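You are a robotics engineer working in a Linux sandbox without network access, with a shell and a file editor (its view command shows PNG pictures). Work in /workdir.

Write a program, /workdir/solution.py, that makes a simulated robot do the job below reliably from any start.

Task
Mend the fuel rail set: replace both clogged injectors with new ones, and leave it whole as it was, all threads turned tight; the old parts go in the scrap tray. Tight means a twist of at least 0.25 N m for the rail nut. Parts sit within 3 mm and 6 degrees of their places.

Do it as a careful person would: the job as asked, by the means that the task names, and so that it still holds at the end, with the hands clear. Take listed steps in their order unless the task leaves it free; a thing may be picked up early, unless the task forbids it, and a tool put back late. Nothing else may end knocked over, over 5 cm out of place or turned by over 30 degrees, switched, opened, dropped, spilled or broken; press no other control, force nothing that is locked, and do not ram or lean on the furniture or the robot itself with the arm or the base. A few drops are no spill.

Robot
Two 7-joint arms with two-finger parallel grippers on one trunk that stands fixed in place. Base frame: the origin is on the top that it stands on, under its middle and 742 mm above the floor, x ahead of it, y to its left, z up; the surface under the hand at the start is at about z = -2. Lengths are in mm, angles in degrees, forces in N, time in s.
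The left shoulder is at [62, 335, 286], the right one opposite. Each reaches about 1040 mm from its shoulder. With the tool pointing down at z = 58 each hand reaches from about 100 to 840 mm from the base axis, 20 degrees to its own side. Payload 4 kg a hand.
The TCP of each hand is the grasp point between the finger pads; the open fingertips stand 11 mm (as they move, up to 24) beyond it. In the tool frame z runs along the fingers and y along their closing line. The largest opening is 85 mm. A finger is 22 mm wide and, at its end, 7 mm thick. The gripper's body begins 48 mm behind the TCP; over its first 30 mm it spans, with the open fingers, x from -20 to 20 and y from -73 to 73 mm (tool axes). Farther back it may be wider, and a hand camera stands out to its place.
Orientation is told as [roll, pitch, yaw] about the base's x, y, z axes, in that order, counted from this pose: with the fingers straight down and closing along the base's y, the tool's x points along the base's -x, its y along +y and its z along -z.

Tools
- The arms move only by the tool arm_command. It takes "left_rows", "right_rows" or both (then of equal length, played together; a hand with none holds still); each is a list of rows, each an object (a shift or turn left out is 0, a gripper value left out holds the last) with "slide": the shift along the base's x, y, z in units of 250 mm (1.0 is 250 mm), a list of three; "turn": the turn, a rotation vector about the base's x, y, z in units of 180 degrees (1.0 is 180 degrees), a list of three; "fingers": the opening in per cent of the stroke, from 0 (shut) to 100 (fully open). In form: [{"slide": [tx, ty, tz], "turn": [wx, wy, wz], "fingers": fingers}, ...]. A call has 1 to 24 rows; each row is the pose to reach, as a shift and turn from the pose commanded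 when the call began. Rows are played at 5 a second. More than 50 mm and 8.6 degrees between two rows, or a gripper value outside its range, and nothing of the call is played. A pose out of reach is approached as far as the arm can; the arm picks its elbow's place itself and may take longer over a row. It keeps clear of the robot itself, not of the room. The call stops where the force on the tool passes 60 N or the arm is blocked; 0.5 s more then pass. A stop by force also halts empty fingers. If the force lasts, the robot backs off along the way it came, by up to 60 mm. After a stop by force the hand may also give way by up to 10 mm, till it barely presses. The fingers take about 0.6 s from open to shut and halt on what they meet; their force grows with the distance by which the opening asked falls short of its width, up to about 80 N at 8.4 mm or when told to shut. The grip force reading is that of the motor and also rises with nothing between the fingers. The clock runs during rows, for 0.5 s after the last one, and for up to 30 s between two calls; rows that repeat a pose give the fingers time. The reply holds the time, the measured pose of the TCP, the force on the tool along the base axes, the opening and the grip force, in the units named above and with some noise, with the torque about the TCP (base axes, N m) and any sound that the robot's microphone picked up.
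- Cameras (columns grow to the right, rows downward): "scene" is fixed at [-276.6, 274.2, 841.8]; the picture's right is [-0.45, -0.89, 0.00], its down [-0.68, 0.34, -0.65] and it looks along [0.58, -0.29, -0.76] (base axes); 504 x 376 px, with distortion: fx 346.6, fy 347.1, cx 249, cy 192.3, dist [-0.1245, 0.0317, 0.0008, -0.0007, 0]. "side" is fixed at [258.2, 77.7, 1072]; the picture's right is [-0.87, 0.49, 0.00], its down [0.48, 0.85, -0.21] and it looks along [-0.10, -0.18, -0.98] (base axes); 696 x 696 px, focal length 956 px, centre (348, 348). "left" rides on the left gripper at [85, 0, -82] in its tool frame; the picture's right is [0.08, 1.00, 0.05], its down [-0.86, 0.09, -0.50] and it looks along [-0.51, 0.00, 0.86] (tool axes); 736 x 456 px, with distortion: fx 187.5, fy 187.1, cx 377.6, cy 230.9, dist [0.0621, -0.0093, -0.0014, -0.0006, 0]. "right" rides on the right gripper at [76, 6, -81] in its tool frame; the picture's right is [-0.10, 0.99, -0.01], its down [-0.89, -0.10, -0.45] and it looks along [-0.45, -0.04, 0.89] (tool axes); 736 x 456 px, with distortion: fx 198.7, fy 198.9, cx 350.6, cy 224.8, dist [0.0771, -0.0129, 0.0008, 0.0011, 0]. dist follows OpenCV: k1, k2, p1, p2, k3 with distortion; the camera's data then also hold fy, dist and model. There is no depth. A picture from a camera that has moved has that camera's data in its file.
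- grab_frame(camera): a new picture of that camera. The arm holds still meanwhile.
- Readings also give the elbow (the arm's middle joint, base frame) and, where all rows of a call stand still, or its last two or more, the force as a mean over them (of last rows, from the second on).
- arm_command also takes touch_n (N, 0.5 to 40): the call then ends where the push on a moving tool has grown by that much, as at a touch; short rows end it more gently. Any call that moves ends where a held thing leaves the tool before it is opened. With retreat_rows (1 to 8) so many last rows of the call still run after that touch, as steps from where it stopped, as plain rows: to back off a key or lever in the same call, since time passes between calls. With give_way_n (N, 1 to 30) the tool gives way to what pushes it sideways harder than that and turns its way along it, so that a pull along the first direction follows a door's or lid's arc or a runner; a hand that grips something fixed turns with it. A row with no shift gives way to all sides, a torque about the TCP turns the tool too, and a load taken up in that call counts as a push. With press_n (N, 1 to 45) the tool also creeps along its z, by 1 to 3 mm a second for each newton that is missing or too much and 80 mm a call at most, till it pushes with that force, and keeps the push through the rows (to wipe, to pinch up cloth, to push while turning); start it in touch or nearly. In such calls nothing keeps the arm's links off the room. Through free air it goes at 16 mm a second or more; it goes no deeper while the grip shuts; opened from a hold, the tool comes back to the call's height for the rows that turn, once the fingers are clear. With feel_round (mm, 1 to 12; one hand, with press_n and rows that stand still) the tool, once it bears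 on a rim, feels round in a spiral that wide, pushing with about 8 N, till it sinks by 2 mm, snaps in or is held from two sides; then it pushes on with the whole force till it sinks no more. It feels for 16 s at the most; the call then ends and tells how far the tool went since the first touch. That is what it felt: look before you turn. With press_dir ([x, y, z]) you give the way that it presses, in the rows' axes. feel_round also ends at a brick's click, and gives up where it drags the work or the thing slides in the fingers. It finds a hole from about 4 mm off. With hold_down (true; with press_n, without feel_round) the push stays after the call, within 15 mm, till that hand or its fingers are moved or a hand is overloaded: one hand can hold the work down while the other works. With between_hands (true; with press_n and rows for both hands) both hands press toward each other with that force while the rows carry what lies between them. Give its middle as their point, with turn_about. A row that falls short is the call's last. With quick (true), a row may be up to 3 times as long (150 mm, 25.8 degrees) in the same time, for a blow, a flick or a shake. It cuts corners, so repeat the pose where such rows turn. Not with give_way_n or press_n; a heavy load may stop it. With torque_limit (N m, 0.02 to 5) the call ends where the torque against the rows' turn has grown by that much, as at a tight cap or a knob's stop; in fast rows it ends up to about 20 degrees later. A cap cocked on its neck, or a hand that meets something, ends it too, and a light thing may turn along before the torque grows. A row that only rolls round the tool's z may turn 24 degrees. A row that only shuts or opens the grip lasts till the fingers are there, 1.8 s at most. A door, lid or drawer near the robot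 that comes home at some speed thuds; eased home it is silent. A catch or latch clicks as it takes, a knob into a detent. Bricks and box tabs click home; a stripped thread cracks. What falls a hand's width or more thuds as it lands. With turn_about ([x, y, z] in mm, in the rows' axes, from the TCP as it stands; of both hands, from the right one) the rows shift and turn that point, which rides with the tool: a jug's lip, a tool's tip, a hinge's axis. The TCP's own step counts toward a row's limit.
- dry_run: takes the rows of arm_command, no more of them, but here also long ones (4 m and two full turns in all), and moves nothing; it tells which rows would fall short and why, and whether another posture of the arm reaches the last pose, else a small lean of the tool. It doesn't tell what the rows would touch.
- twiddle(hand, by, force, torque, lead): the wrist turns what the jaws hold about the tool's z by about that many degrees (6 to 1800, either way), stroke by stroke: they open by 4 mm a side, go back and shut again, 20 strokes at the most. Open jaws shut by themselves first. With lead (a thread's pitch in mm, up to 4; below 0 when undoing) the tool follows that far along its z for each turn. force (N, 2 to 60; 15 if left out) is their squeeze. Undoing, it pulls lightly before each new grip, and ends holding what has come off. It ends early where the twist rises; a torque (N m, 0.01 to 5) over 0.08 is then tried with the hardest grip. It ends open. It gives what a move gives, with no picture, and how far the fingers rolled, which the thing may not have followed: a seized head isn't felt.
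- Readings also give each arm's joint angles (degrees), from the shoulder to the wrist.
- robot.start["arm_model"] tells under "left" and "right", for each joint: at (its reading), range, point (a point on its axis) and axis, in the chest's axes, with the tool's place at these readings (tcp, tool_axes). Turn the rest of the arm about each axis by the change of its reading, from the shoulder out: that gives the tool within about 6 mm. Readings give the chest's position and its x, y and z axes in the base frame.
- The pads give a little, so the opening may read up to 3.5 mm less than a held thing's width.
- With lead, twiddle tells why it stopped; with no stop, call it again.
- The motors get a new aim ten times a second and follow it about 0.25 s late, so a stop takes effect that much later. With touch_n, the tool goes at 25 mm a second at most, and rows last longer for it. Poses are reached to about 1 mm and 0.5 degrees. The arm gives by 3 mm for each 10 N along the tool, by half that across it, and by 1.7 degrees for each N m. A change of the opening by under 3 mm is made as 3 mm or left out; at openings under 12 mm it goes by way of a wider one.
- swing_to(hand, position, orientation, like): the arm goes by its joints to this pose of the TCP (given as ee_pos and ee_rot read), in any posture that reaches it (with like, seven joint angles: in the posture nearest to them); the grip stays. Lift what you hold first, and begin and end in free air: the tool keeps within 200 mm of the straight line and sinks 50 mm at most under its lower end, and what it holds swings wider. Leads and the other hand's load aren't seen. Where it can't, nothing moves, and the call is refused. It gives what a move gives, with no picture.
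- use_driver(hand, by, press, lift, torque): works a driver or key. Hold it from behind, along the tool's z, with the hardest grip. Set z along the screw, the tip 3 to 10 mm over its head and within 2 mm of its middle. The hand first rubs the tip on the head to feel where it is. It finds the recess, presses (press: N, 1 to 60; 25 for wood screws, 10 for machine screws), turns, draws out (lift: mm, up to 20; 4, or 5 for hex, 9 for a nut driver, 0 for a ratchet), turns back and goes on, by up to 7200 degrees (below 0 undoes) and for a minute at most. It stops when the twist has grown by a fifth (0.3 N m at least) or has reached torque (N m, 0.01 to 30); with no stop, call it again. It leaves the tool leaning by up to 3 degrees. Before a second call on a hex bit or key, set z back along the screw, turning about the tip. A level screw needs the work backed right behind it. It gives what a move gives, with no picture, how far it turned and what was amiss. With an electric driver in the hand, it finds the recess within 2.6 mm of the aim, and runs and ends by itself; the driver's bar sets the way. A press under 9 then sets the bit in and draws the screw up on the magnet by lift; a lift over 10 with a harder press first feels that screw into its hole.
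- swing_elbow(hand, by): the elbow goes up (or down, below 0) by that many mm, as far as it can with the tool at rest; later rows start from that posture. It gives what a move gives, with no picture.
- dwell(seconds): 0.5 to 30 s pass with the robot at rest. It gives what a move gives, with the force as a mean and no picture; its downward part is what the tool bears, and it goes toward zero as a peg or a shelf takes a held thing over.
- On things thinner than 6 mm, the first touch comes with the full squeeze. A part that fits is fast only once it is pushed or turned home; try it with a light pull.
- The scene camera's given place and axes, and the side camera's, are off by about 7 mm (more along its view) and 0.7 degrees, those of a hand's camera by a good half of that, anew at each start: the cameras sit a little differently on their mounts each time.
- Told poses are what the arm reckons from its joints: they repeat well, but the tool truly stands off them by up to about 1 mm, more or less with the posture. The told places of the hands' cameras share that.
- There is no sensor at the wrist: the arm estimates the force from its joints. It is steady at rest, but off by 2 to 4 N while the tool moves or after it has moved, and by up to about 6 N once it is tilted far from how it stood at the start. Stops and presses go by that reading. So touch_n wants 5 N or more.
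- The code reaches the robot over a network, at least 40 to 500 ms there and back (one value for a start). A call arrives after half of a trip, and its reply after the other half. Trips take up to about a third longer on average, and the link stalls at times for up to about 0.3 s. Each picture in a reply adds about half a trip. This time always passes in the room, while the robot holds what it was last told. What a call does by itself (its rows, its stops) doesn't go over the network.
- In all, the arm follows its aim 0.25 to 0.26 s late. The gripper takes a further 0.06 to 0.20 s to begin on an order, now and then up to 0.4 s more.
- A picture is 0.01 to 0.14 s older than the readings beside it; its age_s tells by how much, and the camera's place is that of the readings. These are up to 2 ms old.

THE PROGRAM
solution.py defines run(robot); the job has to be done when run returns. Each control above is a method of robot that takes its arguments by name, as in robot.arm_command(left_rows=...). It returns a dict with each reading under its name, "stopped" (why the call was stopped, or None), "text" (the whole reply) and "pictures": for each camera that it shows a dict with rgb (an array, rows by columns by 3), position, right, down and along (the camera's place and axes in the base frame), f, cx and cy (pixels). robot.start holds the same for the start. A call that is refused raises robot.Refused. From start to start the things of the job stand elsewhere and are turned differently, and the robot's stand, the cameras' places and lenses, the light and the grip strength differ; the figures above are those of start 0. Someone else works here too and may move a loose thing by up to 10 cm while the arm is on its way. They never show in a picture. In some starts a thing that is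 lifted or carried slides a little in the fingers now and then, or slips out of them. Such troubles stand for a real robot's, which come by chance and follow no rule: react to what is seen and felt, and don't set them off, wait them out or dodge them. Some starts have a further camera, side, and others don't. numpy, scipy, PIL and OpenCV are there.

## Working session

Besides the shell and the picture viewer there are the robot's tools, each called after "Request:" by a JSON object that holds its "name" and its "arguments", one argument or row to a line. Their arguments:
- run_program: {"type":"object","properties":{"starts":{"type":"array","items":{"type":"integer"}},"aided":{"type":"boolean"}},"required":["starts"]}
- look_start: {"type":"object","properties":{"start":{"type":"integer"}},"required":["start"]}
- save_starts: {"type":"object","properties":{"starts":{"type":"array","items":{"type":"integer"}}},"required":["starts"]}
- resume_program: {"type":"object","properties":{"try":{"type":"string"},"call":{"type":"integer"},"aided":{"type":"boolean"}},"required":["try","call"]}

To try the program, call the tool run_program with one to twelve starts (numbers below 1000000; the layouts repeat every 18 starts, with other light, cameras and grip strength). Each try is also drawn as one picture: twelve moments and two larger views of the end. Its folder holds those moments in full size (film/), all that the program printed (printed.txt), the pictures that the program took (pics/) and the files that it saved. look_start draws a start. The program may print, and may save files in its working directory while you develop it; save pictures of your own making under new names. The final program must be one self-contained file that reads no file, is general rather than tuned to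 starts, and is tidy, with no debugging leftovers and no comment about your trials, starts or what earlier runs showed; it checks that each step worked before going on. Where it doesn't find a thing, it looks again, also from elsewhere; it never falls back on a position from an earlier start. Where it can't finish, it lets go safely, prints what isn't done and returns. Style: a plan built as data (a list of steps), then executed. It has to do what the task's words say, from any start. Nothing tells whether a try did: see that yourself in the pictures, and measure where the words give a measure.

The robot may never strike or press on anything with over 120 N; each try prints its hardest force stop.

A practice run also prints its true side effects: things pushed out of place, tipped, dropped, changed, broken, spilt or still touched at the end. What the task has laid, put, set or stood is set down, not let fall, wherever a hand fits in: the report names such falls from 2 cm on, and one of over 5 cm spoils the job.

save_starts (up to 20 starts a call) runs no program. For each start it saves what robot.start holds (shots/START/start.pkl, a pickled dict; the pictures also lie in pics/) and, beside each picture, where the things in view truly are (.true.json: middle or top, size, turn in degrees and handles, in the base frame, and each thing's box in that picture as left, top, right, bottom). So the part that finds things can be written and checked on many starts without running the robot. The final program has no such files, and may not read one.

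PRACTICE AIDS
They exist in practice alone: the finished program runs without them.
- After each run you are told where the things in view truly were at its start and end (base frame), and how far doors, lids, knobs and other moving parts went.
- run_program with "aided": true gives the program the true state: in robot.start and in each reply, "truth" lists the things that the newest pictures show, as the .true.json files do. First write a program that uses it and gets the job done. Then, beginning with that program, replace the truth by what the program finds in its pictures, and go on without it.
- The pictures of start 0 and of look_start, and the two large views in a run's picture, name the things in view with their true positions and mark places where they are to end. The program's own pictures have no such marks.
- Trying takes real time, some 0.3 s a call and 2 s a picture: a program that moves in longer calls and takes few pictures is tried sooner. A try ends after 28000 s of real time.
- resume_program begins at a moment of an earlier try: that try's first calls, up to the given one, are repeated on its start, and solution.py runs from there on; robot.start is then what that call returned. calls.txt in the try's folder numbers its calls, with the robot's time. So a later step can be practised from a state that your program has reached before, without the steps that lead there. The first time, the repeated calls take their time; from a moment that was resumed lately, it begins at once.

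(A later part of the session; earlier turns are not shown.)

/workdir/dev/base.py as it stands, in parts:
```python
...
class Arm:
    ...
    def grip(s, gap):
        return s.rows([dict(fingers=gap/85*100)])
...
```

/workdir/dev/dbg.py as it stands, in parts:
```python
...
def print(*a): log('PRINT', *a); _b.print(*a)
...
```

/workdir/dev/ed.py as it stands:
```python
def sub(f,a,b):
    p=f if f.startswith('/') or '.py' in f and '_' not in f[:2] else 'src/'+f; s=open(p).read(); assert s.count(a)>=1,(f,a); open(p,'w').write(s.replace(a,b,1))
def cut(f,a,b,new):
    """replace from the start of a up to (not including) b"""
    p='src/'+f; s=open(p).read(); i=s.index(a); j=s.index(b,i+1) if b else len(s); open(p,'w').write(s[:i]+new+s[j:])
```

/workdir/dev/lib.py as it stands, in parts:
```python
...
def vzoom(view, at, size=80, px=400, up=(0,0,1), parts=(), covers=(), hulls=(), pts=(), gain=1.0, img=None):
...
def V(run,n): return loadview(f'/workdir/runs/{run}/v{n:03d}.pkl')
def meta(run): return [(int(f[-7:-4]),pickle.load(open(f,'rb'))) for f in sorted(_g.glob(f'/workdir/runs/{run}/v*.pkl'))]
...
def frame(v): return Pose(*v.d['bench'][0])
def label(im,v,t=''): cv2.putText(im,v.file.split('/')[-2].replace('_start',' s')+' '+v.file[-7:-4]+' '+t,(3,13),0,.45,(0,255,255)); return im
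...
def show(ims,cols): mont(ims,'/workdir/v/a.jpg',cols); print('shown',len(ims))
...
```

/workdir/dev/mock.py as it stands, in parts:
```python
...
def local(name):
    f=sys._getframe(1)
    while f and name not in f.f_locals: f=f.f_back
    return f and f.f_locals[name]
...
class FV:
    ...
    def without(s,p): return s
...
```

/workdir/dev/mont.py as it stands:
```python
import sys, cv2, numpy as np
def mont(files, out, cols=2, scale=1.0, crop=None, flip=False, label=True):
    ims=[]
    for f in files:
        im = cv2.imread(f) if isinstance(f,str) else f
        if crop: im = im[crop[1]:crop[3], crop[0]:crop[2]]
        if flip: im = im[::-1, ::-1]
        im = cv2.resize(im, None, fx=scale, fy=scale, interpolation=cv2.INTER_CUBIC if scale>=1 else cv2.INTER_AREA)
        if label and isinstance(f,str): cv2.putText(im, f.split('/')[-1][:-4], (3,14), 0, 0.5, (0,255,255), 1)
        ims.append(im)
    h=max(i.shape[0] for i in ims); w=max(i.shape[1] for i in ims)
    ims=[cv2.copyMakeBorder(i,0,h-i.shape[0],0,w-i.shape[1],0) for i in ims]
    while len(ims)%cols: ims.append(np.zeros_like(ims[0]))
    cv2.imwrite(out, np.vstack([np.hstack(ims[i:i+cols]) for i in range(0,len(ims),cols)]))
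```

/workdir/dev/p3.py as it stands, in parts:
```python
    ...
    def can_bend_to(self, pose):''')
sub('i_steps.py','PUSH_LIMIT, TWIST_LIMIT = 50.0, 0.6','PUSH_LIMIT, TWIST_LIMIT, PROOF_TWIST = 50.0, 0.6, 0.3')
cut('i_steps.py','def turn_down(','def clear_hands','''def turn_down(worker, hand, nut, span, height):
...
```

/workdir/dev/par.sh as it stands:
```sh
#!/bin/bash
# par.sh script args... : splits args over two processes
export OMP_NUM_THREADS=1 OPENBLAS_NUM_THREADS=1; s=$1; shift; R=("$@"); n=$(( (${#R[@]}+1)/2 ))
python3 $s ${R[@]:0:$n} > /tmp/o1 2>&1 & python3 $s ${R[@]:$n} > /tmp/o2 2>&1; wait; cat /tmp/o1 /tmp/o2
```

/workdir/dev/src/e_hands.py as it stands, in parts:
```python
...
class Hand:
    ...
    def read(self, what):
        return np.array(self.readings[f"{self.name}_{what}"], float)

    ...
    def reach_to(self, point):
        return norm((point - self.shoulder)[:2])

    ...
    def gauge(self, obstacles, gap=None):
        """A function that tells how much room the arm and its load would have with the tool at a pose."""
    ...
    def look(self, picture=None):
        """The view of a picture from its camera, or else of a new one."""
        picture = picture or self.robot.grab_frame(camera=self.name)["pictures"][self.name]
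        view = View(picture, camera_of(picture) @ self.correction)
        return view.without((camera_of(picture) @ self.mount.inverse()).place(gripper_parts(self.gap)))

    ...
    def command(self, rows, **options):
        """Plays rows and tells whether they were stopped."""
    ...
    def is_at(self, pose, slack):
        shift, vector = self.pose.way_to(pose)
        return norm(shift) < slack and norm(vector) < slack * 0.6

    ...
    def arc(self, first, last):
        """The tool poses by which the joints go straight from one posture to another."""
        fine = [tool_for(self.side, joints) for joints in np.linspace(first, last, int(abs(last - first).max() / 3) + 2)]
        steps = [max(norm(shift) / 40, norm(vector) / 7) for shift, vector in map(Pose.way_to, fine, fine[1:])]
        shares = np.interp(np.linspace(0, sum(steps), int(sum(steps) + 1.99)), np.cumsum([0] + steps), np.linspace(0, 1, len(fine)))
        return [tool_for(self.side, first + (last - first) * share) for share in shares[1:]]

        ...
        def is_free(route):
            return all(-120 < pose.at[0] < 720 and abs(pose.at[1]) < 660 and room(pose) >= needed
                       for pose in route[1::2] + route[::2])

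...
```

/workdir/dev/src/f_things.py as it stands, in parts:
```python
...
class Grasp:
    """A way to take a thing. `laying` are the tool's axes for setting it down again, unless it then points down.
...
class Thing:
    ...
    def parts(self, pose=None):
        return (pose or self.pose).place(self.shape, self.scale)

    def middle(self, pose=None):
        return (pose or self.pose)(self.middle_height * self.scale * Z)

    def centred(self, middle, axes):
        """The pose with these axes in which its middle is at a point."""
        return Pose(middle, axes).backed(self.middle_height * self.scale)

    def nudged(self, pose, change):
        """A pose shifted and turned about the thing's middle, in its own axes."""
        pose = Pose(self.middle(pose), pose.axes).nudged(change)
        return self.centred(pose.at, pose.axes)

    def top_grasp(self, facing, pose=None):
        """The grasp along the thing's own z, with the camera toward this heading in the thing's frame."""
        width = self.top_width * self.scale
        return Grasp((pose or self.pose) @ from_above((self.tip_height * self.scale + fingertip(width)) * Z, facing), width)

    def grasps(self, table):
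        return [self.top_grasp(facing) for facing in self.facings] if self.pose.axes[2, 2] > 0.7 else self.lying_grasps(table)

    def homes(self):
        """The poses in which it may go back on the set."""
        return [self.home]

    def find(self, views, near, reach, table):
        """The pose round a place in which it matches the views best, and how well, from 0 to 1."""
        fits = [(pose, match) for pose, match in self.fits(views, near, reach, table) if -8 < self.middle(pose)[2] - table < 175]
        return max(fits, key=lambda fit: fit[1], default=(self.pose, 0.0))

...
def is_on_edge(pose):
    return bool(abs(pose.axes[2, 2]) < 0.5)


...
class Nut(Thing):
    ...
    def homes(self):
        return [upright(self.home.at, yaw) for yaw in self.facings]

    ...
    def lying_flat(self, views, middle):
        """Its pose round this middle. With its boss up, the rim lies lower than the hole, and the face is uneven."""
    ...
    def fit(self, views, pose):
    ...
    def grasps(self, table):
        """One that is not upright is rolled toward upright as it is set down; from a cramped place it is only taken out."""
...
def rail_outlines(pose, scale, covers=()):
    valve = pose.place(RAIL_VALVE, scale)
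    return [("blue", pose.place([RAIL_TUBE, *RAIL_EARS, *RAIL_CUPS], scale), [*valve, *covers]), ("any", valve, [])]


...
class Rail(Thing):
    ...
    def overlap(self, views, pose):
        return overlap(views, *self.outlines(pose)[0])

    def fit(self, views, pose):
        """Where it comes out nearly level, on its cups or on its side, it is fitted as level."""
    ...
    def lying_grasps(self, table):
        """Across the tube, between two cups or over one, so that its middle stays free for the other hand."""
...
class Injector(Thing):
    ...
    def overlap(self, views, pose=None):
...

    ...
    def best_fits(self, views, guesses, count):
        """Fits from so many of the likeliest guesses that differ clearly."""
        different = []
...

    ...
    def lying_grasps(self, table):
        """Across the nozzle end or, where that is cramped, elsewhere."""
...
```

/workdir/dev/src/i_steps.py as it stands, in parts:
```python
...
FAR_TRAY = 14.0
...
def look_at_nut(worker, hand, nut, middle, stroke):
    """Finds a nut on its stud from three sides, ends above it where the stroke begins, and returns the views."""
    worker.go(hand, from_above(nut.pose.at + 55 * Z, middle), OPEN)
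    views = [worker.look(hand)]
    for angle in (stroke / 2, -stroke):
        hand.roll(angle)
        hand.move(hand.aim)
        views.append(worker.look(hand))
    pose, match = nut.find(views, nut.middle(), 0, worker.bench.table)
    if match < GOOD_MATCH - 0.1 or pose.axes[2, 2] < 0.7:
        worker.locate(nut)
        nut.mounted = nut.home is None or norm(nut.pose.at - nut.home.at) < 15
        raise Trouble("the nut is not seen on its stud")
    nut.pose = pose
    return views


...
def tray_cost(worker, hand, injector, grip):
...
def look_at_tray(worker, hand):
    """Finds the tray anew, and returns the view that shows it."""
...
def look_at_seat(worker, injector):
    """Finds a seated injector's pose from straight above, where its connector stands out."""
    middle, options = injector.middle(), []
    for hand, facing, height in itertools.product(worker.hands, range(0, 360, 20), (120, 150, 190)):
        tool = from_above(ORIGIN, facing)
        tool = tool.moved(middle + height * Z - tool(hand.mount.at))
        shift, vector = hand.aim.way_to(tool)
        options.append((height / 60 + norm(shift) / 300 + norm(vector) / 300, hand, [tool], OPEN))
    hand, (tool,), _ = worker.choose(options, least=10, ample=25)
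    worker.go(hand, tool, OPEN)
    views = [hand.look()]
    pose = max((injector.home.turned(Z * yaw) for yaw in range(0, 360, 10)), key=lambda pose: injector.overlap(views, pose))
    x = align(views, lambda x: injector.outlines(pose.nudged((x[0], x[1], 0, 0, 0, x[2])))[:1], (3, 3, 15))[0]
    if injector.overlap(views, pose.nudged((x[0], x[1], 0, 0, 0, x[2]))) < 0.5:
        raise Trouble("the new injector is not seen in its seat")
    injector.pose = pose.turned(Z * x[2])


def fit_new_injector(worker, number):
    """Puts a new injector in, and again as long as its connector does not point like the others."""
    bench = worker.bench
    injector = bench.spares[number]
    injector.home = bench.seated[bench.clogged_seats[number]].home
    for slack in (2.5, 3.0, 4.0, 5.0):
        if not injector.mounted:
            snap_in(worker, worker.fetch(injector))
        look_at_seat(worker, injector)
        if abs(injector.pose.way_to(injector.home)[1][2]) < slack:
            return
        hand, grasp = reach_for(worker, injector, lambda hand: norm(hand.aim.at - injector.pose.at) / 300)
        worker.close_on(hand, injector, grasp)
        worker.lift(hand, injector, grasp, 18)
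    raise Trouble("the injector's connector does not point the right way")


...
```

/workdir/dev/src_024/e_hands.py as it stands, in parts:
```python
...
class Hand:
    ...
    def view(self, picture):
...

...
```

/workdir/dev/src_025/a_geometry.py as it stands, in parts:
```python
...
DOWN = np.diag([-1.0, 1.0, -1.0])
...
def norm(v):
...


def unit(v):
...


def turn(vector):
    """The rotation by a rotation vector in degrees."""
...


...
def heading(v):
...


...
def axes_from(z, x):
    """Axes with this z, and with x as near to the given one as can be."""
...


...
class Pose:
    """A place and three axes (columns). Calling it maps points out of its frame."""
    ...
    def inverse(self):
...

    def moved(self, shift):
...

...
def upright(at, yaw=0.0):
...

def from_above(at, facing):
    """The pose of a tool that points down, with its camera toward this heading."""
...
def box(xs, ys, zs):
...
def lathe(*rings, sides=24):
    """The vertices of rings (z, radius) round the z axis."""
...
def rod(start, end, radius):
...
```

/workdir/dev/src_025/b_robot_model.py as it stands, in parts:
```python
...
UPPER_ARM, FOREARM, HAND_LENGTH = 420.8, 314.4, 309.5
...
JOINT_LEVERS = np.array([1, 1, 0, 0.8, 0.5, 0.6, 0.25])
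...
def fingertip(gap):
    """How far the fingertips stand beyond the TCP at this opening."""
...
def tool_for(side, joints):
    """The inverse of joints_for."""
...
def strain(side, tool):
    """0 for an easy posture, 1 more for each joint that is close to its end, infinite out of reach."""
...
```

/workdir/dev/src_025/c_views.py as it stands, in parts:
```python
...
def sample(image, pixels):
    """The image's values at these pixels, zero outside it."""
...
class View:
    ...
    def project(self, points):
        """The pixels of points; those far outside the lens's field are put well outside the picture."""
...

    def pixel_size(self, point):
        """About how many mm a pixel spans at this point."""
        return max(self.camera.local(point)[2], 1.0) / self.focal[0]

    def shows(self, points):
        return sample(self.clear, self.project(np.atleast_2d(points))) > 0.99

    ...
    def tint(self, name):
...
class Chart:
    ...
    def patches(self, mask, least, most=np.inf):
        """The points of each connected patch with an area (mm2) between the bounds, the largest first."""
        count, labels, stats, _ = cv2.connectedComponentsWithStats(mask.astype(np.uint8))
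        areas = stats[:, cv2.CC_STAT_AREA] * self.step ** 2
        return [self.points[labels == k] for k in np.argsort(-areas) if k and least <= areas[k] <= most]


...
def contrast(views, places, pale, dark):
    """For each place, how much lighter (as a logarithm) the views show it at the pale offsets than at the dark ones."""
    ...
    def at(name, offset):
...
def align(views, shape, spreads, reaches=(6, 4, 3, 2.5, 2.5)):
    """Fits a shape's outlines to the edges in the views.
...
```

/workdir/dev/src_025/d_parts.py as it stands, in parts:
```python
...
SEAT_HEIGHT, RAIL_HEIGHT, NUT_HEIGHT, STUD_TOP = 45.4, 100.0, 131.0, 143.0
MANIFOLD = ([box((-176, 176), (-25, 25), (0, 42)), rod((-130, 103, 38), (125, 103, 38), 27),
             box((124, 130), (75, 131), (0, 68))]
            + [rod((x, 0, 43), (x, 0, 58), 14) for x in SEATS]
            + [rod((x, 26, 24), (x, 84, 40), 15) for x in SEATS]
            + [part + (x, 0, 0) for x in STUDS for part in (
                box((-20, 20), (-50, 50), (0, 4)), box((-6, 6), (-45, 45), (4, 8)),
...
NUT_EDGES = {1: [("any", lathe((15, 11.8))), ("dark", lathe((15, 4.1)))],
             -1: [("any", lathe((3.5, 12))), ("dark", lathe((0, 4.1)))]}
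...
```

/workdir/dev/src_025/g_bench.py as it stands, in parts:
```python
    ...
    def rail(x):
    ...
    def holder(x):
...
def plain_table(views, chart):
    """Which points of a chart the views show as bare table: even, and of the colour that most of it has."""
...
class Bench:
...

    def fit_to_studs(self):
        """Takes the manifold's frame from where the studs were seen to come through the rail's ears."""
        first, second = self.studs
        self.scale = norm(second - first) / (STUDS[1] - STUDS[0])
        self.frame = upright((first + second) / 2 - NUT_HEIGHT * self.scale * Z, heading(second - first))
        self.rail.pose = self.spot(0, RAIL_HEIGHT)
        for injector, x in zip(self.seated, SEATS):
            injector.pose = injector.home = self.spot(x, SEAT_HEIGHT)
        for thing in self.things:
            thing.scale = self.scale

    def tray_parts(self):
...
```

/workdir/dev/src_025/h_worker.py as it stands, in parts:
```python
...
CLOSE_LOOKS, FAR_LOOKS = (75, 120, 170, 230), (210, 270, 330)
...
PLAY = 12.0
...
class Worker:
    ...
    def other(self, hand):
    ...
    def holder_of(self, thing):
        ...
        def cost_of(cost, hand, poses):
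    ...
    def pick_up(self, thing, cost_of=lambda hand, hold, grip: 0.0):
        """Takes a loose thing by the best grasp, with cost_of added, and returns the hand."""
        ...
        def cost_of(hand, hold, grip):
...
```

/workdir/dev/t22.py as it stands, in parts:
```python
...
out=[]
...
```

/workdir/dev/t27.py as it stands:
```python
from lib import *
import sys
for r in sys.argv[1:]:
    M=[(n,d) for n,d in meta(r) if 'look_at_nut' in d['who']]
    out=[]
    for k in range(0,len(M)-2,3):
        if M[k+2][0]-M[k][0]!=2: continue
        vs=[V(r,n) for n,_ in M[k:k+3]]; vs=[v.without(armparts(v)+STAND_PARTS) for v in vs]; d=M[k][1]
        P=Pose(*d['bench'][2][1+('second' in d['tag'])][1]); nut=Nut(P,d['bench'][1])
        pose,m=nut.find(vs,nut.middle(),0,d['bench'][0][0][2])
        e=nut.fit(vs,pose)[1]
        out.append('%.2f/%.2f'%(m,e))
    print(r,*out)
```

```bash
cd /workdir/dev && grep "SEE nut find\|PRINT\|STEP screw" ../runs/023_start44/log.txt | sed 's/  */ /g' | cut -c1-150; cat > t28.py <<'EOF'
from lib import *
r='023_start44'
M=[(n,d) for n,d in meta(r) if 'look_at_nut' in d['who']]
ims=[]
for n,d in M[6:18]:
    v=V(r,n); P=Pose(*d['bench'][2][1][1])
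    ims.append(label(vzoom(v,P.at+7*Z,70,260,up=v.tool.axes[:,0]),v))
show(ims,6)
EOF
python3 t28.py
```

```text
 5.3 #12 PRINT Trouble in the step 'find the set, the tray and the new injectors': the right arm finds no way to its place.
 98.4 #56 SEE nut find match 0.93 [305.4 52.3 126.4] yaw -0.0 tilt 0.0 | err [0.4 0.3 0.4] yaw -16.0 tilt 0 cpu 0.3
 235.7 #122 SEE nut find match 0.84 [ 306.4 -242.2 123.8] yaw 0.0 tilt 0.0 | err [-0.6 -0.2 -0.2] yaw -90.0 tilt 0 cpu 0.3
 782.2 #441 PRINT Trouble in the step 'fit the second new injector': the right arm did not get to its place.
 878.1 #512 STEP screw the first rail nut on tight
 898.4 #524 SEE nut find match 0.92 [445.5 199.7 1.4] yaw -0.0 tilt 0.0 | err [ 0.5 -0.3 0.4] yaw 5.0 tilt 0 cpu 0.5
 916.1 #535 PRINT Trouble in the step 'screw the first rail nut on tight': the nut slipped out of the left hand.
 918.8 #537 STEP screw the first rail nut on tight
 925.1 #544 SEE nut find match 0.56 [260.8 188.5 5.9] yaw -52.1 tilt 90.0 | err [ 90.8 113.5 4.9] yaw -10.0 tilt 0 cpu 1.1
 943.9 #554 SEE nut find match 0.49 [298.2 175.1 1.3] yaw -113.4 tilt 90.0 | err [128.2 100.1 0.3] yaw -10.0 tilt 0 cpu 0.6
 962.1 #563 SEE nut find match 0.48 [300.6 170.9 10.2] yaw -25.7 tilt 90.0 | err [130.6 95.9 9.2] yaw -10.0 tilt 0 cpu 0.7
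 968.6 #569 SEE nut find match 0.59 [262.4 177.9 11.9] yaw -30.7 tilt 90.0 | err [ 92.4 102.9 10.9] yaw -10.0 tilt 0 cpu 1.0
 976.8 #575 SEE nut find match 0.45 [301.7 180.2 2.7] yaw 86.8 tilt 90.0 | err [131.7 105.2 1.7] yaw -10.0 tilt 0 cpu 0.6
 987.6 #582 SEE nut find match 0.42 [302.2 182.7 9.4] yaw 36.2 tilt 90.0 | err [132.2 107.7 8.4] yaw -10.0 tilt 0 cpu 0.8
1002.1 #590 SEE nut find match 0.82 [190.4 26.5 -0.5] yaw -0.0 tilt 0.0 | err [-0.6 0.5 -1.5] yaw 150.0 tilt 180 cpu 1.0
1020.7 #599 SEE nut find match 0.80 [190.8 25.4 1.1] yaw -180.0 tilt 180.0 | err [-0.2 -0.6 0.1] yaw 150.0 tilt 180 cpu 0.6
1020.7 #599 PRINT Trouble in the step 'screw the first rail nut on tight': there is no pose with room enough.
1024.1 #601 STEP screw the first rail nut on tight
1039.3 #609 SEE nut find match 0.77 [191. 25.5 0.8] yaw 180.0 tilt 180.0 | err [ 0. -0.5 -0.2] yaw 150.0 tilt 180 cpu 0.8
1039.3 #609 PRINT Trouble in the step 'screw the first rail nut on tight': there is no pose with room enough.
1042.8 #611 STEP screw the first rail nut on tight
1049.8 #617 SEE nut find match 0.71 [191.1 25.8 0.7] yaw 180.0 tilt 180.0 | err [ 0.1 -0.2 -0.3] yaw 150.0 tilt 180 cpu 1.0
1049.8 #617 PRINT Trouble in the step 'screw the first rail nut on tight': there is no pose with room enough.
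1053.5 #619 STEP screw the first rail nut on tight
1062.6 #626 SEE nut find match 0.77 [191.1 25.6 -2. ] yaw 0.0 tilt 0.0 | err [ 0.1 -0.4 -3. ] yaw 150.0 tilt 180 cpu 0.8
1112.0 #655 SEE nut find match 0.48 [305.3 52.3 128. ] yaw 0.0 tilt 0.0 cpu 0.2
1215.9 #695 SEE nut find match 0.51 [305.3 52.2 123.3] yaw 0.0 tilt 0.0 | err [ 0.3 0.2 -3.7] yaw 167.0 tilt 180 cpu 0.5
1281.2 #723 SEE nut find match 0.51 [305.3 52.4 120.4] yaw 0.0 tilt 0.0 | err [ 0.3 0.4 -3.6] yaw 105.0 tilt 180 cpu 0.2
1306.9 #740 SEE nut find match 0.49 [305.5 52.4 120.1] yaw 0.0 tilt 0.0 | err [ 0.5 0.4 -3.9] yaw -7.0 tilt 180 cpu 0.2
1306.9 #740 STEP screw the second rail nut on tight
1316.2 #746 SEE nut find match 0.86 [170.3 74.7 1.5] yaw 0.0 tilt 0.0 | err [ 0.3 -0.3 0.5] yaw -10.0 tilt 0 cpu 0.6
1371.2 #777 SEE nut find match 0.91 [ 306.4 -242.3 132.1] yaw -0.0 tilt 0.0 | err [-0.6 -0.3 0.1] yaw -129.0 tilt 0 cpu 0.2
1519.4 #830 SEE nut find match 0.79 [ 306.3 -242.2 123.5] yaw 0.0 tilt 0.0 | err [-0.7 -0.2 -0.5] yaw 170.0 tilt 0 cpu 0.4
1546.4 #847 SEE nut find match 0.83 [ 306.4 -242.3 123.8] yaw 0.0 tilt 0.0 | err [-0.6 -0.3 -0.2] yaw 151.0 tilt 0 cpu 0.4
1555.3 #850 PRINT The fuel rail set is mended.
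shown 12
```

View /workdir/v/a.jpg

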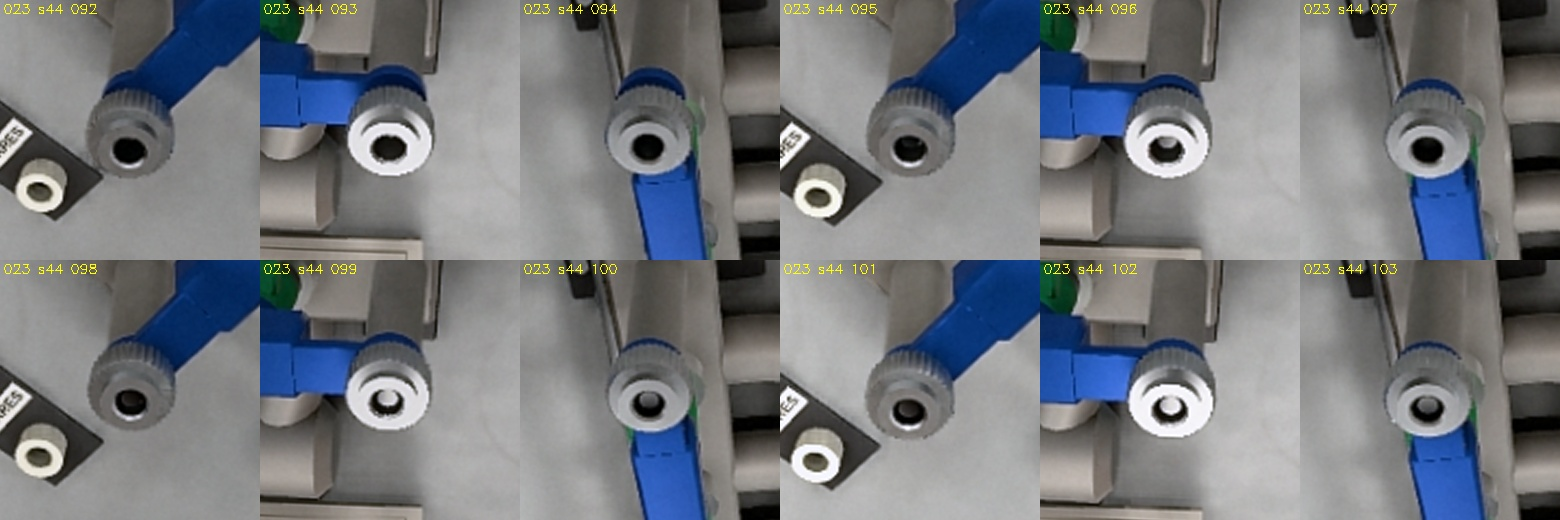

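```bash
cd /workdir/dev && cat > p4.py <<'EOF'
from ed import *
sub('i_steps.py','views = [worker.look(hand)]\n    for angle','views = [hand.look()]\n    for angle')
sub('i_steps.py','views.append(worker.look(hand))','views.append(hand.look())')
sub('i_steps.py','(2.5, 3.0, 4.0, 5.0)','(3.0, 3.5, 4.0, 5.0)')
EOF
python3 p4.py; sed -i 's/; vs=\[v.without(armparts(v)+STAND_PARTS) for v in vs\]//' t27.py; ./par.sh t27.py 023_start37 023_start44 026_start73 026_start76 026_start78 025_start64; bash mall.sh | sed 's/ S[0-9]*\/[0-9]*s//g' | cut -c1-60; awk 'length>120' src/*.py | wc -l; awk 'length>130' src/*.py | wc -l
```

```text
023_start37 0.91/0.91 0.82/0.82 0.90/0.90 0.89/0.89 0.90/0.90 0.93/0.93 0.82/0.82 0.86/0.86
023_start44 0.93/0.93 0.84/0.84 0.32/0.48 0.37/0.49 0.27/0.51 0.22/0.49 0.91/0.91 0.79/0.80 0.83/0.83
026_start73 0.90/0.90 0.84/0.84 0.87/0.87 0.90/0.90 0.88/0.88 0.91/0.91 0.81/0.81 0.82/0.82
026_start76 0.94/0.93 0.83/0.83 0.85/0.85 0.88/0.88 0.85/0.85 0.89/0.88 0.80/0.80 0.82/0.82
026_start78 0.70/0.69 0.82/0.82 0.78/0.78 0.75/0.75 0.63/0.64 0.85/0.85 0.75/0.75 0.78/0.78
025_start64 0.91/0.91 0.64/0.64 0.94/0.94 0.88/0.88 0.89/0.88 0.77/0.77 0.73/0.73 0.69/0.69
0 ok sim 1181 cpu 20 Tl40 Tr40 r:side r25 r:side r4
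1 ok sim 1177 cpu 16 Tr40 Tl40 l:side r14 r:side r4
2 ok sim 1140 cpu 15 ELBOW ELBOW ELBOW Tl40 Tl40 l:side r8 l
3 ok sim 1169 cpu 15 Tl40 Tl40 l:side r26 r:side r22
4 ok sim 1201 cpu 15 Tl40 Tl40 r:side r22 r:side r5
5 ok sim 1187 cpu 15 Tl40 Tl40 r:side r31 l:side r9
6 ok sim 1190 cpu 15 Tl52 Tl40 r:side r6 r:side r26
7 ok sim 1266 cpu 18 Tl40 Tl40 r:awkward r13 l:side r18 r:si
8 ok sim 1176 cpu 16 Tr40 Tr40 r:side r3 r:side r55
9 ok sim 1252 cpu 18 ELBOW ELBOW ELBOW Tr40 Tl40 r:awkward r
10 ok sim 1180 cpu 16 Tr40 Tr40 l:side r14 r:side r9
11 ok sim 1155 cpu 15 Tl40 Tr52 r:side r30 l:side r6
12 ok sim 1179 cpu 16 Tl40 Tr40 r:side r34 r:side r25
13 ok sim 1146 cpu 13 Tl40 Tl40 r:side r11
14 ok sim 1165 cpu 15 Tr52 Tr52 r:side r1 r:side r6
15 ok sim 1168 cpu 15 Tr52 Tr40 r:side r31 r:side r36
16 ok sim 1160 cpu 15 Tl40 Tr40 l:side r7 r:side r4
17 ok sim 1215 cpu 17 Tl40 Tr40 l:side r3 r:side r24
57
10
```

```bash
cd /workdir/dev; python3 -c "import pyflakes" ; python3 -c "import pycodestyle"; awk 'length>120 {print FILENAME":"FNR":"$0}' src/*.py | sed 's/src\///; s/_[a-z_]*\.py//'
```

```text
b:11:STAND_PARTS = ([lathe((-15, 60), (135, 60)), box((-115, 0), (-36, 36), (85, 135)), rod((-20, 0, 100), (-100, 0, 750), 32)]
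b:44:    lean = np.arctan2(norm(wrist[:2]), wrist[2]) - np.arctan2(FOREARM * np.sin(bend), UPPER_ARM + FOREARM * np.cos(bend))
c:105:        self.points = np.stack(np.meshgrid(np.arange(*xs, step), np.arange(*ys, step), [height], indexing="ij"), -1)[:, :, 0]
c:127:    """The point nearest to the rays of sightings (view, point); if they leave it open, it keeps the first one's height."""
e:51:        return Pose(self.read("ee_pos"), Rotation.from_euler("xyz", self.read("ee_rot"), degrees=True).as_matrix() @ DOWN)
e:114:        """Looks how far a thing that is held by its top has slid in the fingers, and tells whether it is still held so."""
e:227:        return self.command([{"turn": (axis * angle * k / count / 180).tolist(), "slide": [0, 0, rise * k / count / 250]}
e:256:        fine = [tool_for(self.side, joints) for joints in np.linspace(first, last, int(abs(last - first).max() / 3) + 2)]
e:258:        shares = np.interp(np.linspace(0, sum(steps), int(sum(steps) + 1.99)), np.cumsum([0] + steps), np.linspace(0, 1, len(fine)))
e:270:            path = path + [path[-1] + (target - path[-1]) * min(1, self.random.uniform(4, 25) / norm((target - path[-1]) * JOINT_LEVERS))]
e:277:                        far = next(k for k in range(len(path) - 1, 0, -1) if k == 1 or is_free(self.arc(path[0], path[k])))
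e:283:        """Free routes between two poses: first those that rise, cross and sink, the lowest first; then searched ones."""
f:57:        return Grasp((pose or self.pose) @ from_above((self.tip_height * self.scale + fingertip(width)) * Z, facing), width)
f:60:        return [self.top_grasp(facing) for facing in self.facings] if self.pose.axes[2, 2] > 0.7 else self.lying_grasps(table)
f:68:        fits = [(pose, match) for pose, match in self.fits(views, near, reach, table) if -8 < self.middle(pose)[2] - table < 175]
f:101:    return [(tint, [pose(edge * scale)], body) for face in faces for tint, edge in NUT_EDGES[face]] + [("any", body, [])] * len(body)
f:141:            rim, depth = np.minimum(abs(inner - outer), 0.5).mean(1), np.minimum(np.median(face, axis=1) - hole.mean(1), 0.6)
f:148:        top = top + align(views, lambda x: [("dark", [top + x + lathe((0, 4.1)) * self.scale], [])], (2, 2, 2), (4, 3, 2))[0]
f:149:        step = 1.75 + align(views, lambda x: [("any", [top + lathe((-1.75 - x[0], 11.9)) * self.scale], [])], (4,), [2.5] * 3)[0][0]
f:150:        fan = np.array([[turn(Z * way) @ X * radius for way in range(-50, 51, 10)] for radius in np.linspace(6.5, 10, 8)])
f:151:        lights = [sample(view.tint("light"), view.project(upright(top, heading(view.camera.at - top))(fan * self.scale)))
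f:154:        return self.centred(top - self.middle_height * self.scale * Z, DOWN if step + 15 * unevenness > 3.2 else np.eye(3))
f:167:        """A fit that counts only as far as each view shows a nut's face there or, on its edge, something that stands alone."""
f:168:        pose, match = self.fit(views, pose if self.mounted or is_on_edge(pose) else self.lying_flat(views, self.middle(pose)))
f:175:        """Fits close by and wherever a hole may be seen, flat or on its edge. A lone rough spot is worth a closer look."""
f:195:        guesses = [guess for guess, alone in zip(guesses, lonely) if guess[0] > 0.2 and (alone or not is_on_edge(guess[1]))]
f:202:        """One that is not upright is rolled toward upright as it is set down; from a cramped place it is only taken out."""
f:207:        for way, (facing, least, most), lean in itertools.product(ways, ((0, -40, 32), (180, -32, 40)), (-24, -12, 0, 12, 24, 32, 40)):
f:212:                grasps.append(Grasp(tool, width, "awkward", max(lean, roll - lean) / 30, tool.turned(across * -roll).axes))
f:213:            grasps += [Grasp(tool @ upright((aside, 0, -3)), width, "awkward", 8 + abs(aside) / 7, tool.axes) for aside in (-7, 0, 7)]
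f:267:            guesses += [self.centred((first + last) / 2 + shift * along, axes_from(along, Z)[:, (2, 0, 1)] @ turn(X * roll))
f:271:        return [likeliest] + [self.fit(views, self.nudged(likeliest[0], (0, 0, 0, roll, 0, 0))) for roll in (90, 180, 270)]
f:279:            tool = Pose(self.pose(np.array([end * x, 0, (31 + low) / 2]) * self.scale), axes_from(down, self.pose.axes[:, 0] * facing))
f:327:                                      for axes in (turn(Z * yaw) @ rest for yaw in range(0, 360, 15) for rest in rests)], 4)
g:51:    contrasts = contrast(views, places, np.vstack([sockets, around]) * scale @ frame.axes.T, plate * scale @ frame.axes.T)
g:84:                along, other_along, miss = np.linalg.solve(np.column_stack([a, -b, unit(np.cross(a, b))]), other_eye - eye)
g:121:        places += [(len(patch) * level, patch.mean(0)) for level in (0.3, 0.6) for patch in chart.patches(votes > level, 100, 2500)]
g:167:        self.bare = plain_table(views, self.chart) & (abs(self.frame.local(self.chart.points)[..., :2]) < (550, 380)).all(2)
g:208:                + [part for thing in self.things if thing not in leave_out and not thing.lost for part in thing.parts()])
g:213:        return [part for other in others for part in other.parts()] + (self.holder[1:] if thing in self.nuts else STAND_PARTS)
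h:31:    return {facing: cost + strain(taker.side, thing.top_grasp(facing, thing.home).tool) for facing, cost in thing.facings.items()
h:74:        """The best of options (cost, hand, tool poses, opening, ...) without its cost. Those tried before count as worse."""
h:87:            over_table = min((pose(points)[:, 2] + 20 * (points[:, 2] > -20)).min() for pose in poses) - self.bench.table - 10
h:134:        for place, distances in [(thing.middle(), CLOSE_LOOKS)] * (not thing.lost) + [(spot, FAR_LOOKS) for spot in (below, *spots)]:
h:179:                options.append((cost - (hand is keep and hand.is_at(poses[-1], 10)), hand, poses, grasp.width + PLAY, grasp))
h:201:                costs = [strain(hand.side, home @ grip.inverse()) + (thing.taker is self.other(hand)) for home in thing.homes()]
h:248:        """Brings the held thing home and lowers it to within slack of its height; where it lands higher, tries beside."""
i:25:        poses = [nut.top_grasp(middle + span * share, upright(nut.pose.at)).tool for share in np.linspace(-0.5, 0.5, 14)]
i:69:    x = align(views, lambda x: rail_outlines(bench.rail.pose.nudged((0, x[0], x[1], 0, 0, x[2])), bench.scale, covers)[:1],
i:103:    """Brings a hand above a thing on the set, ready to pull it off; an arm pulls best close in. Returns the hand and the grasp."""
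i:104:    options = [(cost_of(hand) + max(0, hand.reach_to(thing.pose.at) - 430) / 12, hand, [grasp.tool], grasp.width + PLAY, grasp)
i:132:            options.append((cost + (aside == 0), hand, poses, (hand.gap if hand.held else injector.top_width) + PLAY, cost))
i:148:    costs = {hand: tray_cost(worker, hand, injector, grip) + FAR_TRAY * (hand is injector.taker) for hand in worker.hands}
i:174:        hand = worker.holder_of(injector) or worker.pick_up(injector, lambda hand, *_: hand.reach_to(bench.tray.at) / 200)
i:191:    pose, match = injector.find([view.without(others) for view in look_at_tray(worker, hand)], injector.middle(), 50, bench.table)
i:222:    pose = max((injector.home.turned(Z * yaw) for yaw in range(0, 360, 10)), key=lambda pose: injector.overlap(views, pose))
i:270:    """Turns a nut from this height over its seat, to the twist limit or past the turns it needs. Tells whether it is tight."""Traceback (most recent call last):
  File "<string>", line 1, in <module>
    import pyflakes
ModuleNotFoundError: No module named 'pyflakes'
Traceback (most recent call last):
  File "<string>", line 1, in <module>
    import pycodestyle
ModuleNotFoundError: No module named 'pycodestyle'
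```

```bash
cd /workdir/dev && rm -rf src_026 && cp -r src src_026 && ./par.sh t21.py 025_start66 025_start59 025_start58 023_start44 > /tmp/t21_before; cat /tmp/m1 /tmp/m2 | sed 's/cpu [0-9]*//; s/\/[0-9]*s//g' > /tmp/mock_before; cat > wrap.txt <<'EOF'
@b:11
STAND_PARTS = ([lathe((-15, 60), (135, 60)), box((-115, 0), (-36, 36), (85, 135)),
                rod((-20, 0, 100), (-100, 0, 750), 32)]
@b:44
    lean = np.arctan2(norm(wrist[:2]), wrist[2])
    lean -= np.arctan2(FOREARM * np.sin(bend), UPPER_ARM + FOREARM * np.cos(bend))
@c:105
        grids = np.meshgrid(np.arange(*xs, step), np.arange(*ys, step), [height], indexing="ij")
        self.points = np.stack(grids, -1)[:, :, 0]
@c:127
    """The point nearest to the rays of sightings (view, point); if they leave it open, at the first one's height."""
@e:51
        rotation = Rotation.from_euler("xyz", self.read("ee_rot"), degrees=True)
        return Pose(self.read("ee_pos"), rotation.as_matrix() @ DOWN)
@e:114
        """Looks how far a thing held by its top has slid in the fingers, and tells whether it is still held so."""
@e:227
        return self.command([{"turn": (axis * angle * k / count / 180).tolist(),
                              "slide": [0, 0, rise * k / count / 250]}
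@e:256
        postures = np.linspace(first, last, int(abs(last - first).max() / 3) + 2)
        fine = [tool_for(self.side, joints) for joints in postures]
@e:258
        even_steps = np.linspace(0, sum(steps), int(sum(steps) + 1.99))
        shares = np.interp(even_steps, np.cumsum([0] + steps), np.linspace(0, 1, len(fine)))
@e:270
            way = target - path[-1]
            path = path + [path[-1] + way * min(1, self.random.uniform(4, 25) / norm(way * JOINT_LEVERS))]
@e:277
                        far = next((k for k in range(len(path) - 1, 1, -1) if is_free(self.arc(path[0], path[k]))), 1)
@e:283
        """Free routes between two poses: those that rise, cross and sink, the lowest first; then searched ones."""
@f:57
        tool = from_above((self.tip_height * self.scale + fingertip(width)) * Z, facing)
        return Grasp((pose or self.pose) @ tool, width)
@f:60
        if self.pose.axes[2, 2] > 0.7:
            return [self.top_grasp(facing) for facing in self.facings]
        return self.lying_grasps(table)
@f:68
        fits = [fit for fit in self.fits(views, near, reach, table) if -8 < self.middle(fit[0])[2] - table < 175]
@f:101
    edges = [(tint, [pose(edge * scale)], body) for face in faces for tint, edge in NUT_EDGES[face]]
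    return edges + [("any", body, [])] * len(body)
@f:141
            rim = np.minimum(abs(inner - outer), 0.5).mean(1)
            depth = np.minimum(np.median(face, axis=1) - hole.mean(1), 0.6)
@f:148
        top = top + align(views, hole, (2, 2, 2), (4, 3, 2))[0]
@f:149
        step = 1.75 + align(views, rim, (4,), (2.5, 2.5, 2.5))[0][0]
@f:147
        def hole(x):
            return [("dark", [top + x + lathe((0, 4.1)) * self.scale], [])]

        def rim(x):
            return [("any", [top + lathe((-1.75 - x[0], 11.9)) * self.scale], [])]

        half = self.middle_height * self.scale * Z
        top = middle + half
@f:150
        fan = np.multiply.outer(np.linspace(6.5, 10, 8) * self.scale, [turn(Z * way) @ X for way in range(-50, 51, 10)])
@f:151
        lights = [sample(view.tint("light"), view.project(upright(top, heading(view.camera.at - top))(fan)))
@f:154
        return self.centred(top - half, DOWN if step + 15 * unevenness > 3.2 else np.eye(3))
@f:167
        """A fit that counts as far as each view shows a nut's face there or, on its edge, a thing that stands alone."""
@f:168
        if not self.mounted and not is_on_edge(pose):
            pose = self.lying_flat(views, self.middle(pose))
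        pose, match = self.fit(views, pose)
@f:175
        """Fits close by and wherever a hole may be seen, flat or on edge. A lone rough spot is worth a closer look."""
@f:195
        guesses = [(likeness, pose) for (likeness, pose), alone in zip(guesses, lonely)
                   if likeness > 0.2 and (alone or not is_on_edge(pose))]
@f:202
        """One that is not upright is rolled that way as it is set down; from a cramped place it is only taken out."""
@f:207
        leans = -24, -12, 0, 12, 24, 32, 40
        for way, (facing, least, most), lean in itertools.product(ways, ((0, -40, 32), (180, -32, 40)), leans):
@f:212
                rolled = tool.turned(across * -roll)
                grasps.append(Grasp(tool, width, "awkward", max(lean, roll - lean) / 30, rolled.axes))
@f:213
            grasps += [Grasp(tool @ upright((aside, 0, -3)), width, "awkward", 8 + abs(aside) / 7, tool.axes)
                       for aside in (-7, 0, 7)]
@f:267
            axes = axes_from(along, Z)[:, (2, 0, 1)]
            guesses += [self.centred((first + last) / 2 + shift * along, axes @ turn(X * roll))
@f:271
        rolled = [self.nudged(likeliest[0], (0, 0, 0, roll, 0, 0)) for roll in (90, 180, 270)]
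        return [likeliest] + [self.fit(views, pose) for pose in rolled]
@f:279
            spot = self.pose(np.array([end * x, 0, (31 + low) / 2]) * self.scale)
            tool = Pose(spot, axes_from(down, self.pose.axes[:, 0] * facing))
@f:326
        turned = [turn(Z * yaw) @ rest for yaw in range(0, 360, 15) for rest in rests]
@f:327
        fits = self.best_fits(views, [self.centred(middle + 2 * axes[:, 1], axes) for axes in turned], 4)
@g:51
    pale, dark = (offsets * scale @ frame.axes.T for offsets in (np.vstack([sockets, around]), plate))
    contrasts = contrast(views, places, pale, dark)
@g:84
                ways = np.column_stack([a, -b, unit(np.cross(a, b))])
                along, other_along, miss = np.linalg.solve(ways, other_eye - eye)
@g:121
        for level in (0.3, 0.6):
            places += [(len(patch) * level, patch.mean(0)) for patch in chart.patches(votes > level, 100, 2500)]
@g:167
        near_set = (abs(self.frame.local(self.chart.points)[..., :2]) < (550, 380)).all(2)
        self.bare = plain_table(views, self.chart) & near_set
@g:207
        things = [thing for thing in self.things if thing not in leave_out and not thing.lost]
        return (self.frame.place(MANIFOLD, self.scale) + [self.leaflet] + self.tray_parts() + self.holder
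@g:208
                + [part for thing in things for part in thing.parts()])
@g:213
        fixtures = self.holder[1:] if thing in self.nuts else STAND_PARTS
        return [part for other in others for part in other.parts()] + fixtures
@h:31
    return {facing: cost + strain(taker.side, thing.top_grasp(facing, thing.home).tool)
            for facing, cost in thing.facings.items()
@h:74
        """The best of options (cost, hand, tool poses, opening, ...), less its cost. Those tried before cost more."""
@h:87
            lowest = min((pose(points)[:, 2] + 20 * (points[:, 2] > -20)).min() for pose in poses)
@h:88
            return min(map(gauge(hand, gap), poses)) if lowest > self.bench.table + 10 else -np.inf
@h:134
        looks = [(thing.middle(), CLOSE_LOOKS)] * (not thing.lost) + [(spot, FAR_LOOKS) for spot in (below, *spots)]
        for place, distances in looks:
@h:179
                is_there = hand is keep and hand.is_at(poses[-1], 10)
                options.append((cost - is_there, hand, poses, grasp.width + PLAY, grasp))
@h:201
                costs = [strain(hand.side, home @ grip.inverse()) + (thing.taker is self.other(hand))
                         for home in thing.homes()]
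@h:248
        """Lowers the held thing to within slack of its home's height; where it lands higher, tries beside."""
@i:25
        poses = [nut.top_grasp(middle + angle, upright(nut.pose.at)).tool for angle in np.linspace(-span, span, 14) / 2]
@i:68
    views = look_at_nut(worker, hand, nut, middle, span)
@i:69
    bench.fit_to_ear(views, number)
@i:70
@i:71
@i:72
@i:103
    """Brings a hand above a thing on the set, and returns it with its grasp. An arm pulls best close in."""
@i:104
    costs = {hand: cost_of(hand) + max(0, hand.reach_to(thing.pose.at) - 430) / 12 for hand in worker.hands}
    options = [(costs[hand], hand, [grasp.tool], grasp.width + PLAY, grasp)
@i:132
            options.append((cost + (aside == 0), hand, poses, gap, cost))
@i:123
    tray, gap, options = worker.bench.tray, (hand.gap if hand.held else injector.top_width) + PLAY, []
@i:148
    costs = {hand: tray_cost(worker, hand, injector, grip) + FAR_TRAY * (hand is injector.taker)
             for hand in worker.hands}
@i:174
        hand = (worker.holder_of(injector)
                or worker.pick_up(injector, lambda hand, *_: hand.reach_to(bench.tray.at) / 200))
@i:191
    views = [view.without(others) for view in look_at_tray(worker, hand)]
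    pose, match = injector.find(views, injector.middle(), 50, bench.table)
@i:222
    turned = [injector.home.turned(Z * yaw) for yaw in range(0, 360, 10)]
    pose = max(turned, key=lambda pose: injector.overlap(views, pose))
@i:270
    """Turns a nut down from this height, to the twist limit or past the turns it needs. Tells whether it is tight."""
EOF
for k in f_things.py:147 f_things.py:326 g_bench.py:207 h_worker.py:88 i_steps.py:68 i_steps.py:70 i_steps.py:71 i_steps.py:72 i_steps.py:73 i_steps.py:123; do echo -n "$k "; sed -n "${k#*:}p" src/${k%:*}; done
```

```text
f_things.py:147         top = middle + self.middle_height * self.scale * Z
f_things.py:326         fits = self.best_fits(views, [self.centred(middle + 2 * axes[:, 1], axes)
g_bench.py:207         return (self.frame.place(MANIFOLD, self.scale) + [self.leaflet] + self.tray_parts() + self.holder
h_worker.py:88             return min(*map(gauge(hand, gap), poses), np.inf if over_table > 0 else -np.inf)
i_steps.py:68     views, covers = look_at_nut(worker, hand, nut, middle, span), [part for each in bench.nuts for part in each.parts()]
i_steps.py:70               (2, 3, 0.5))[0]
i_steps.py:71     bench.frame, bench.rail.pose = bench.frame.moved(x[1] * Z), bench.rail.pose.moved(x[1] * Z)
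i_steps.py:72     bench.studs[number] = np.array([*nut.pose.at[:2], bench.spot(0, NUT_HEIGHT).at[2]])
i_steps.py:73     grip_nut(worker, hand, nut)
i_steps.py:123     tray, options = worker.bench.tray, []
```

```bash
cd /workdir/dev && diff -rq src src_026; cat > p5.py <<'EOF'
import glob,re
from ed import *
R={}
for blk in re.split(r'^@',open('wrap.txt').read(),flags=re.M)[1:]:
    head,_,body=blk.partition('\n'); f,n=head.split(':'); R.setdefault(f,{})[int(n)]=body
for f,d in R.items():
    p=glob.glob(f'src/{f}_*.py')[0]; L=open(p.replace('src/','src_026/')).readlines()
    open(p,'w').write(''.join(d.get(i+1,l) for i,l in enumerate(L)))
sub('g_bench.py','''    def fit_to_studs(self):''','''    def fit_to_ear(self, views, number):
        """Takes the set's height from close views of the rail's ear under a nut, and the stud's place from the nut."""
        covers = [part for nut in self.nuts for part in nut.parts()]

        def shape(x):
            return rail_outlines(self.rail.pose.nudged((0, x[0], x[1], 0, 0, x[2])), self.scale, covers)[:1]

        rise = align(views, shape, (2, 3, 0.5))[0][1] * Z
        self.frame, self.rail.pose = self.frame.moved(rise), self.rail.pose.moved(rise)
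        self.studs[number] = np.array([*self.nuts[number].pose.at[:2], self.spot(0, NUT_HEIGHT).at[2]])

    def fit_to_studs(self):''')
EOF
python3 p5.py; awk 'length>120 {print FILENAME":"FNR":"$0}' src/*.py; ./par.sh t21.py 025_start66 025_start59 025_start58 023_start44 > /tmp/t21_after; diff /tmp/t21_before /tmp/t21_after && echo t21 same; cut -d' ' -f1 /tmp/t21_after | sort | uniq -c; bash mall.sh > /dev/null; cat /tmp/m1 /tmp/m2 | sed 's/cpu [0-9]*//; s/\/[0-9]*s//g' | diff - /tmp/mock_before && echo mock same
python3 - <<'EOF'
import ast,glob,re,collections
s=''.join(open(f).read()+'\n\n' for f in sorted(glob.glob('/workdir/dev/src/[a-z]*.py')))
t=ast.parse(s); names=set()
for n in ast.walk(t):
    if isinstance(n,(ast.FunctionDef,ast.ClassDef)): names.add(n.name)
    if isinstance(n,ast.Name) and isinstance(n.ctx,ast.Store): names.add(n.id)
    if isinstance(n,ast.Attribute) and isinstance(n.ctx,ast.Store): names.add(n.attr)
    if isinstance(n,ast.alias): names.add(n.asname or n.name)
used={n.id for n in ast.walk(t) if isinstance(n,ast.Name) and isinstance(n.ctx,ast.Load)}|{n.attr for n in ast.walk(t) if isinstance(n,ast.Attribute) and isinstance(n.ctx,ast.Load)}
print('unused',names-used)
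for f in ast.walk(t):
    if isinstance(f,ast.FunctionDef):
        st={n.id for n in ast.walk(f) if isinstance(n,ast.Name) and isinstance(n.ctx,ast.Store)}|{a.arg for a in f.args.args}
        ld={n.id for n in ast.walk(f) if isinstance(n,ast.Name) and isinstance(n.ctx,ast.Load)}
        if st-ld-{'_','self'}: print(f.name,st-ld-{'_','self'})
EOF
```

```text
t21 same
      2 WEAK
      1 lure
      5 none
     38 ok
mock same
unused {'__matmul__', '__call__', '_', 'run', 'pixel_size', '__init__'}
patches {'count'}
fits {'reach', 'table'}
fits {'table'}
```

```bash
cd /workdir/dev && python3 - <<'EOF'
from ed import *
cut('c_views.py','    def pixel_size(','    def shows(','')
sub('c_views.py','count, labels, stats, _ =','_, labels, stats, _ =')
EOF
grep WEAK /tmp/t21_after; ./mk.sh
```

```text
WEAK 66 32     m0.62 [ 435. -184.    3.] err [-2.1  0.  -3.6] t90/90 ax20/-77 lone 5.8 5.5
WEAK 44 67 far m0.23 [187.  26.  -3.] err [-4.1 -0.  -4.4] t180/180 ax0/150 lone 0.0 0.0
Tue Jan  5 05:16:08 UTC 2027
```

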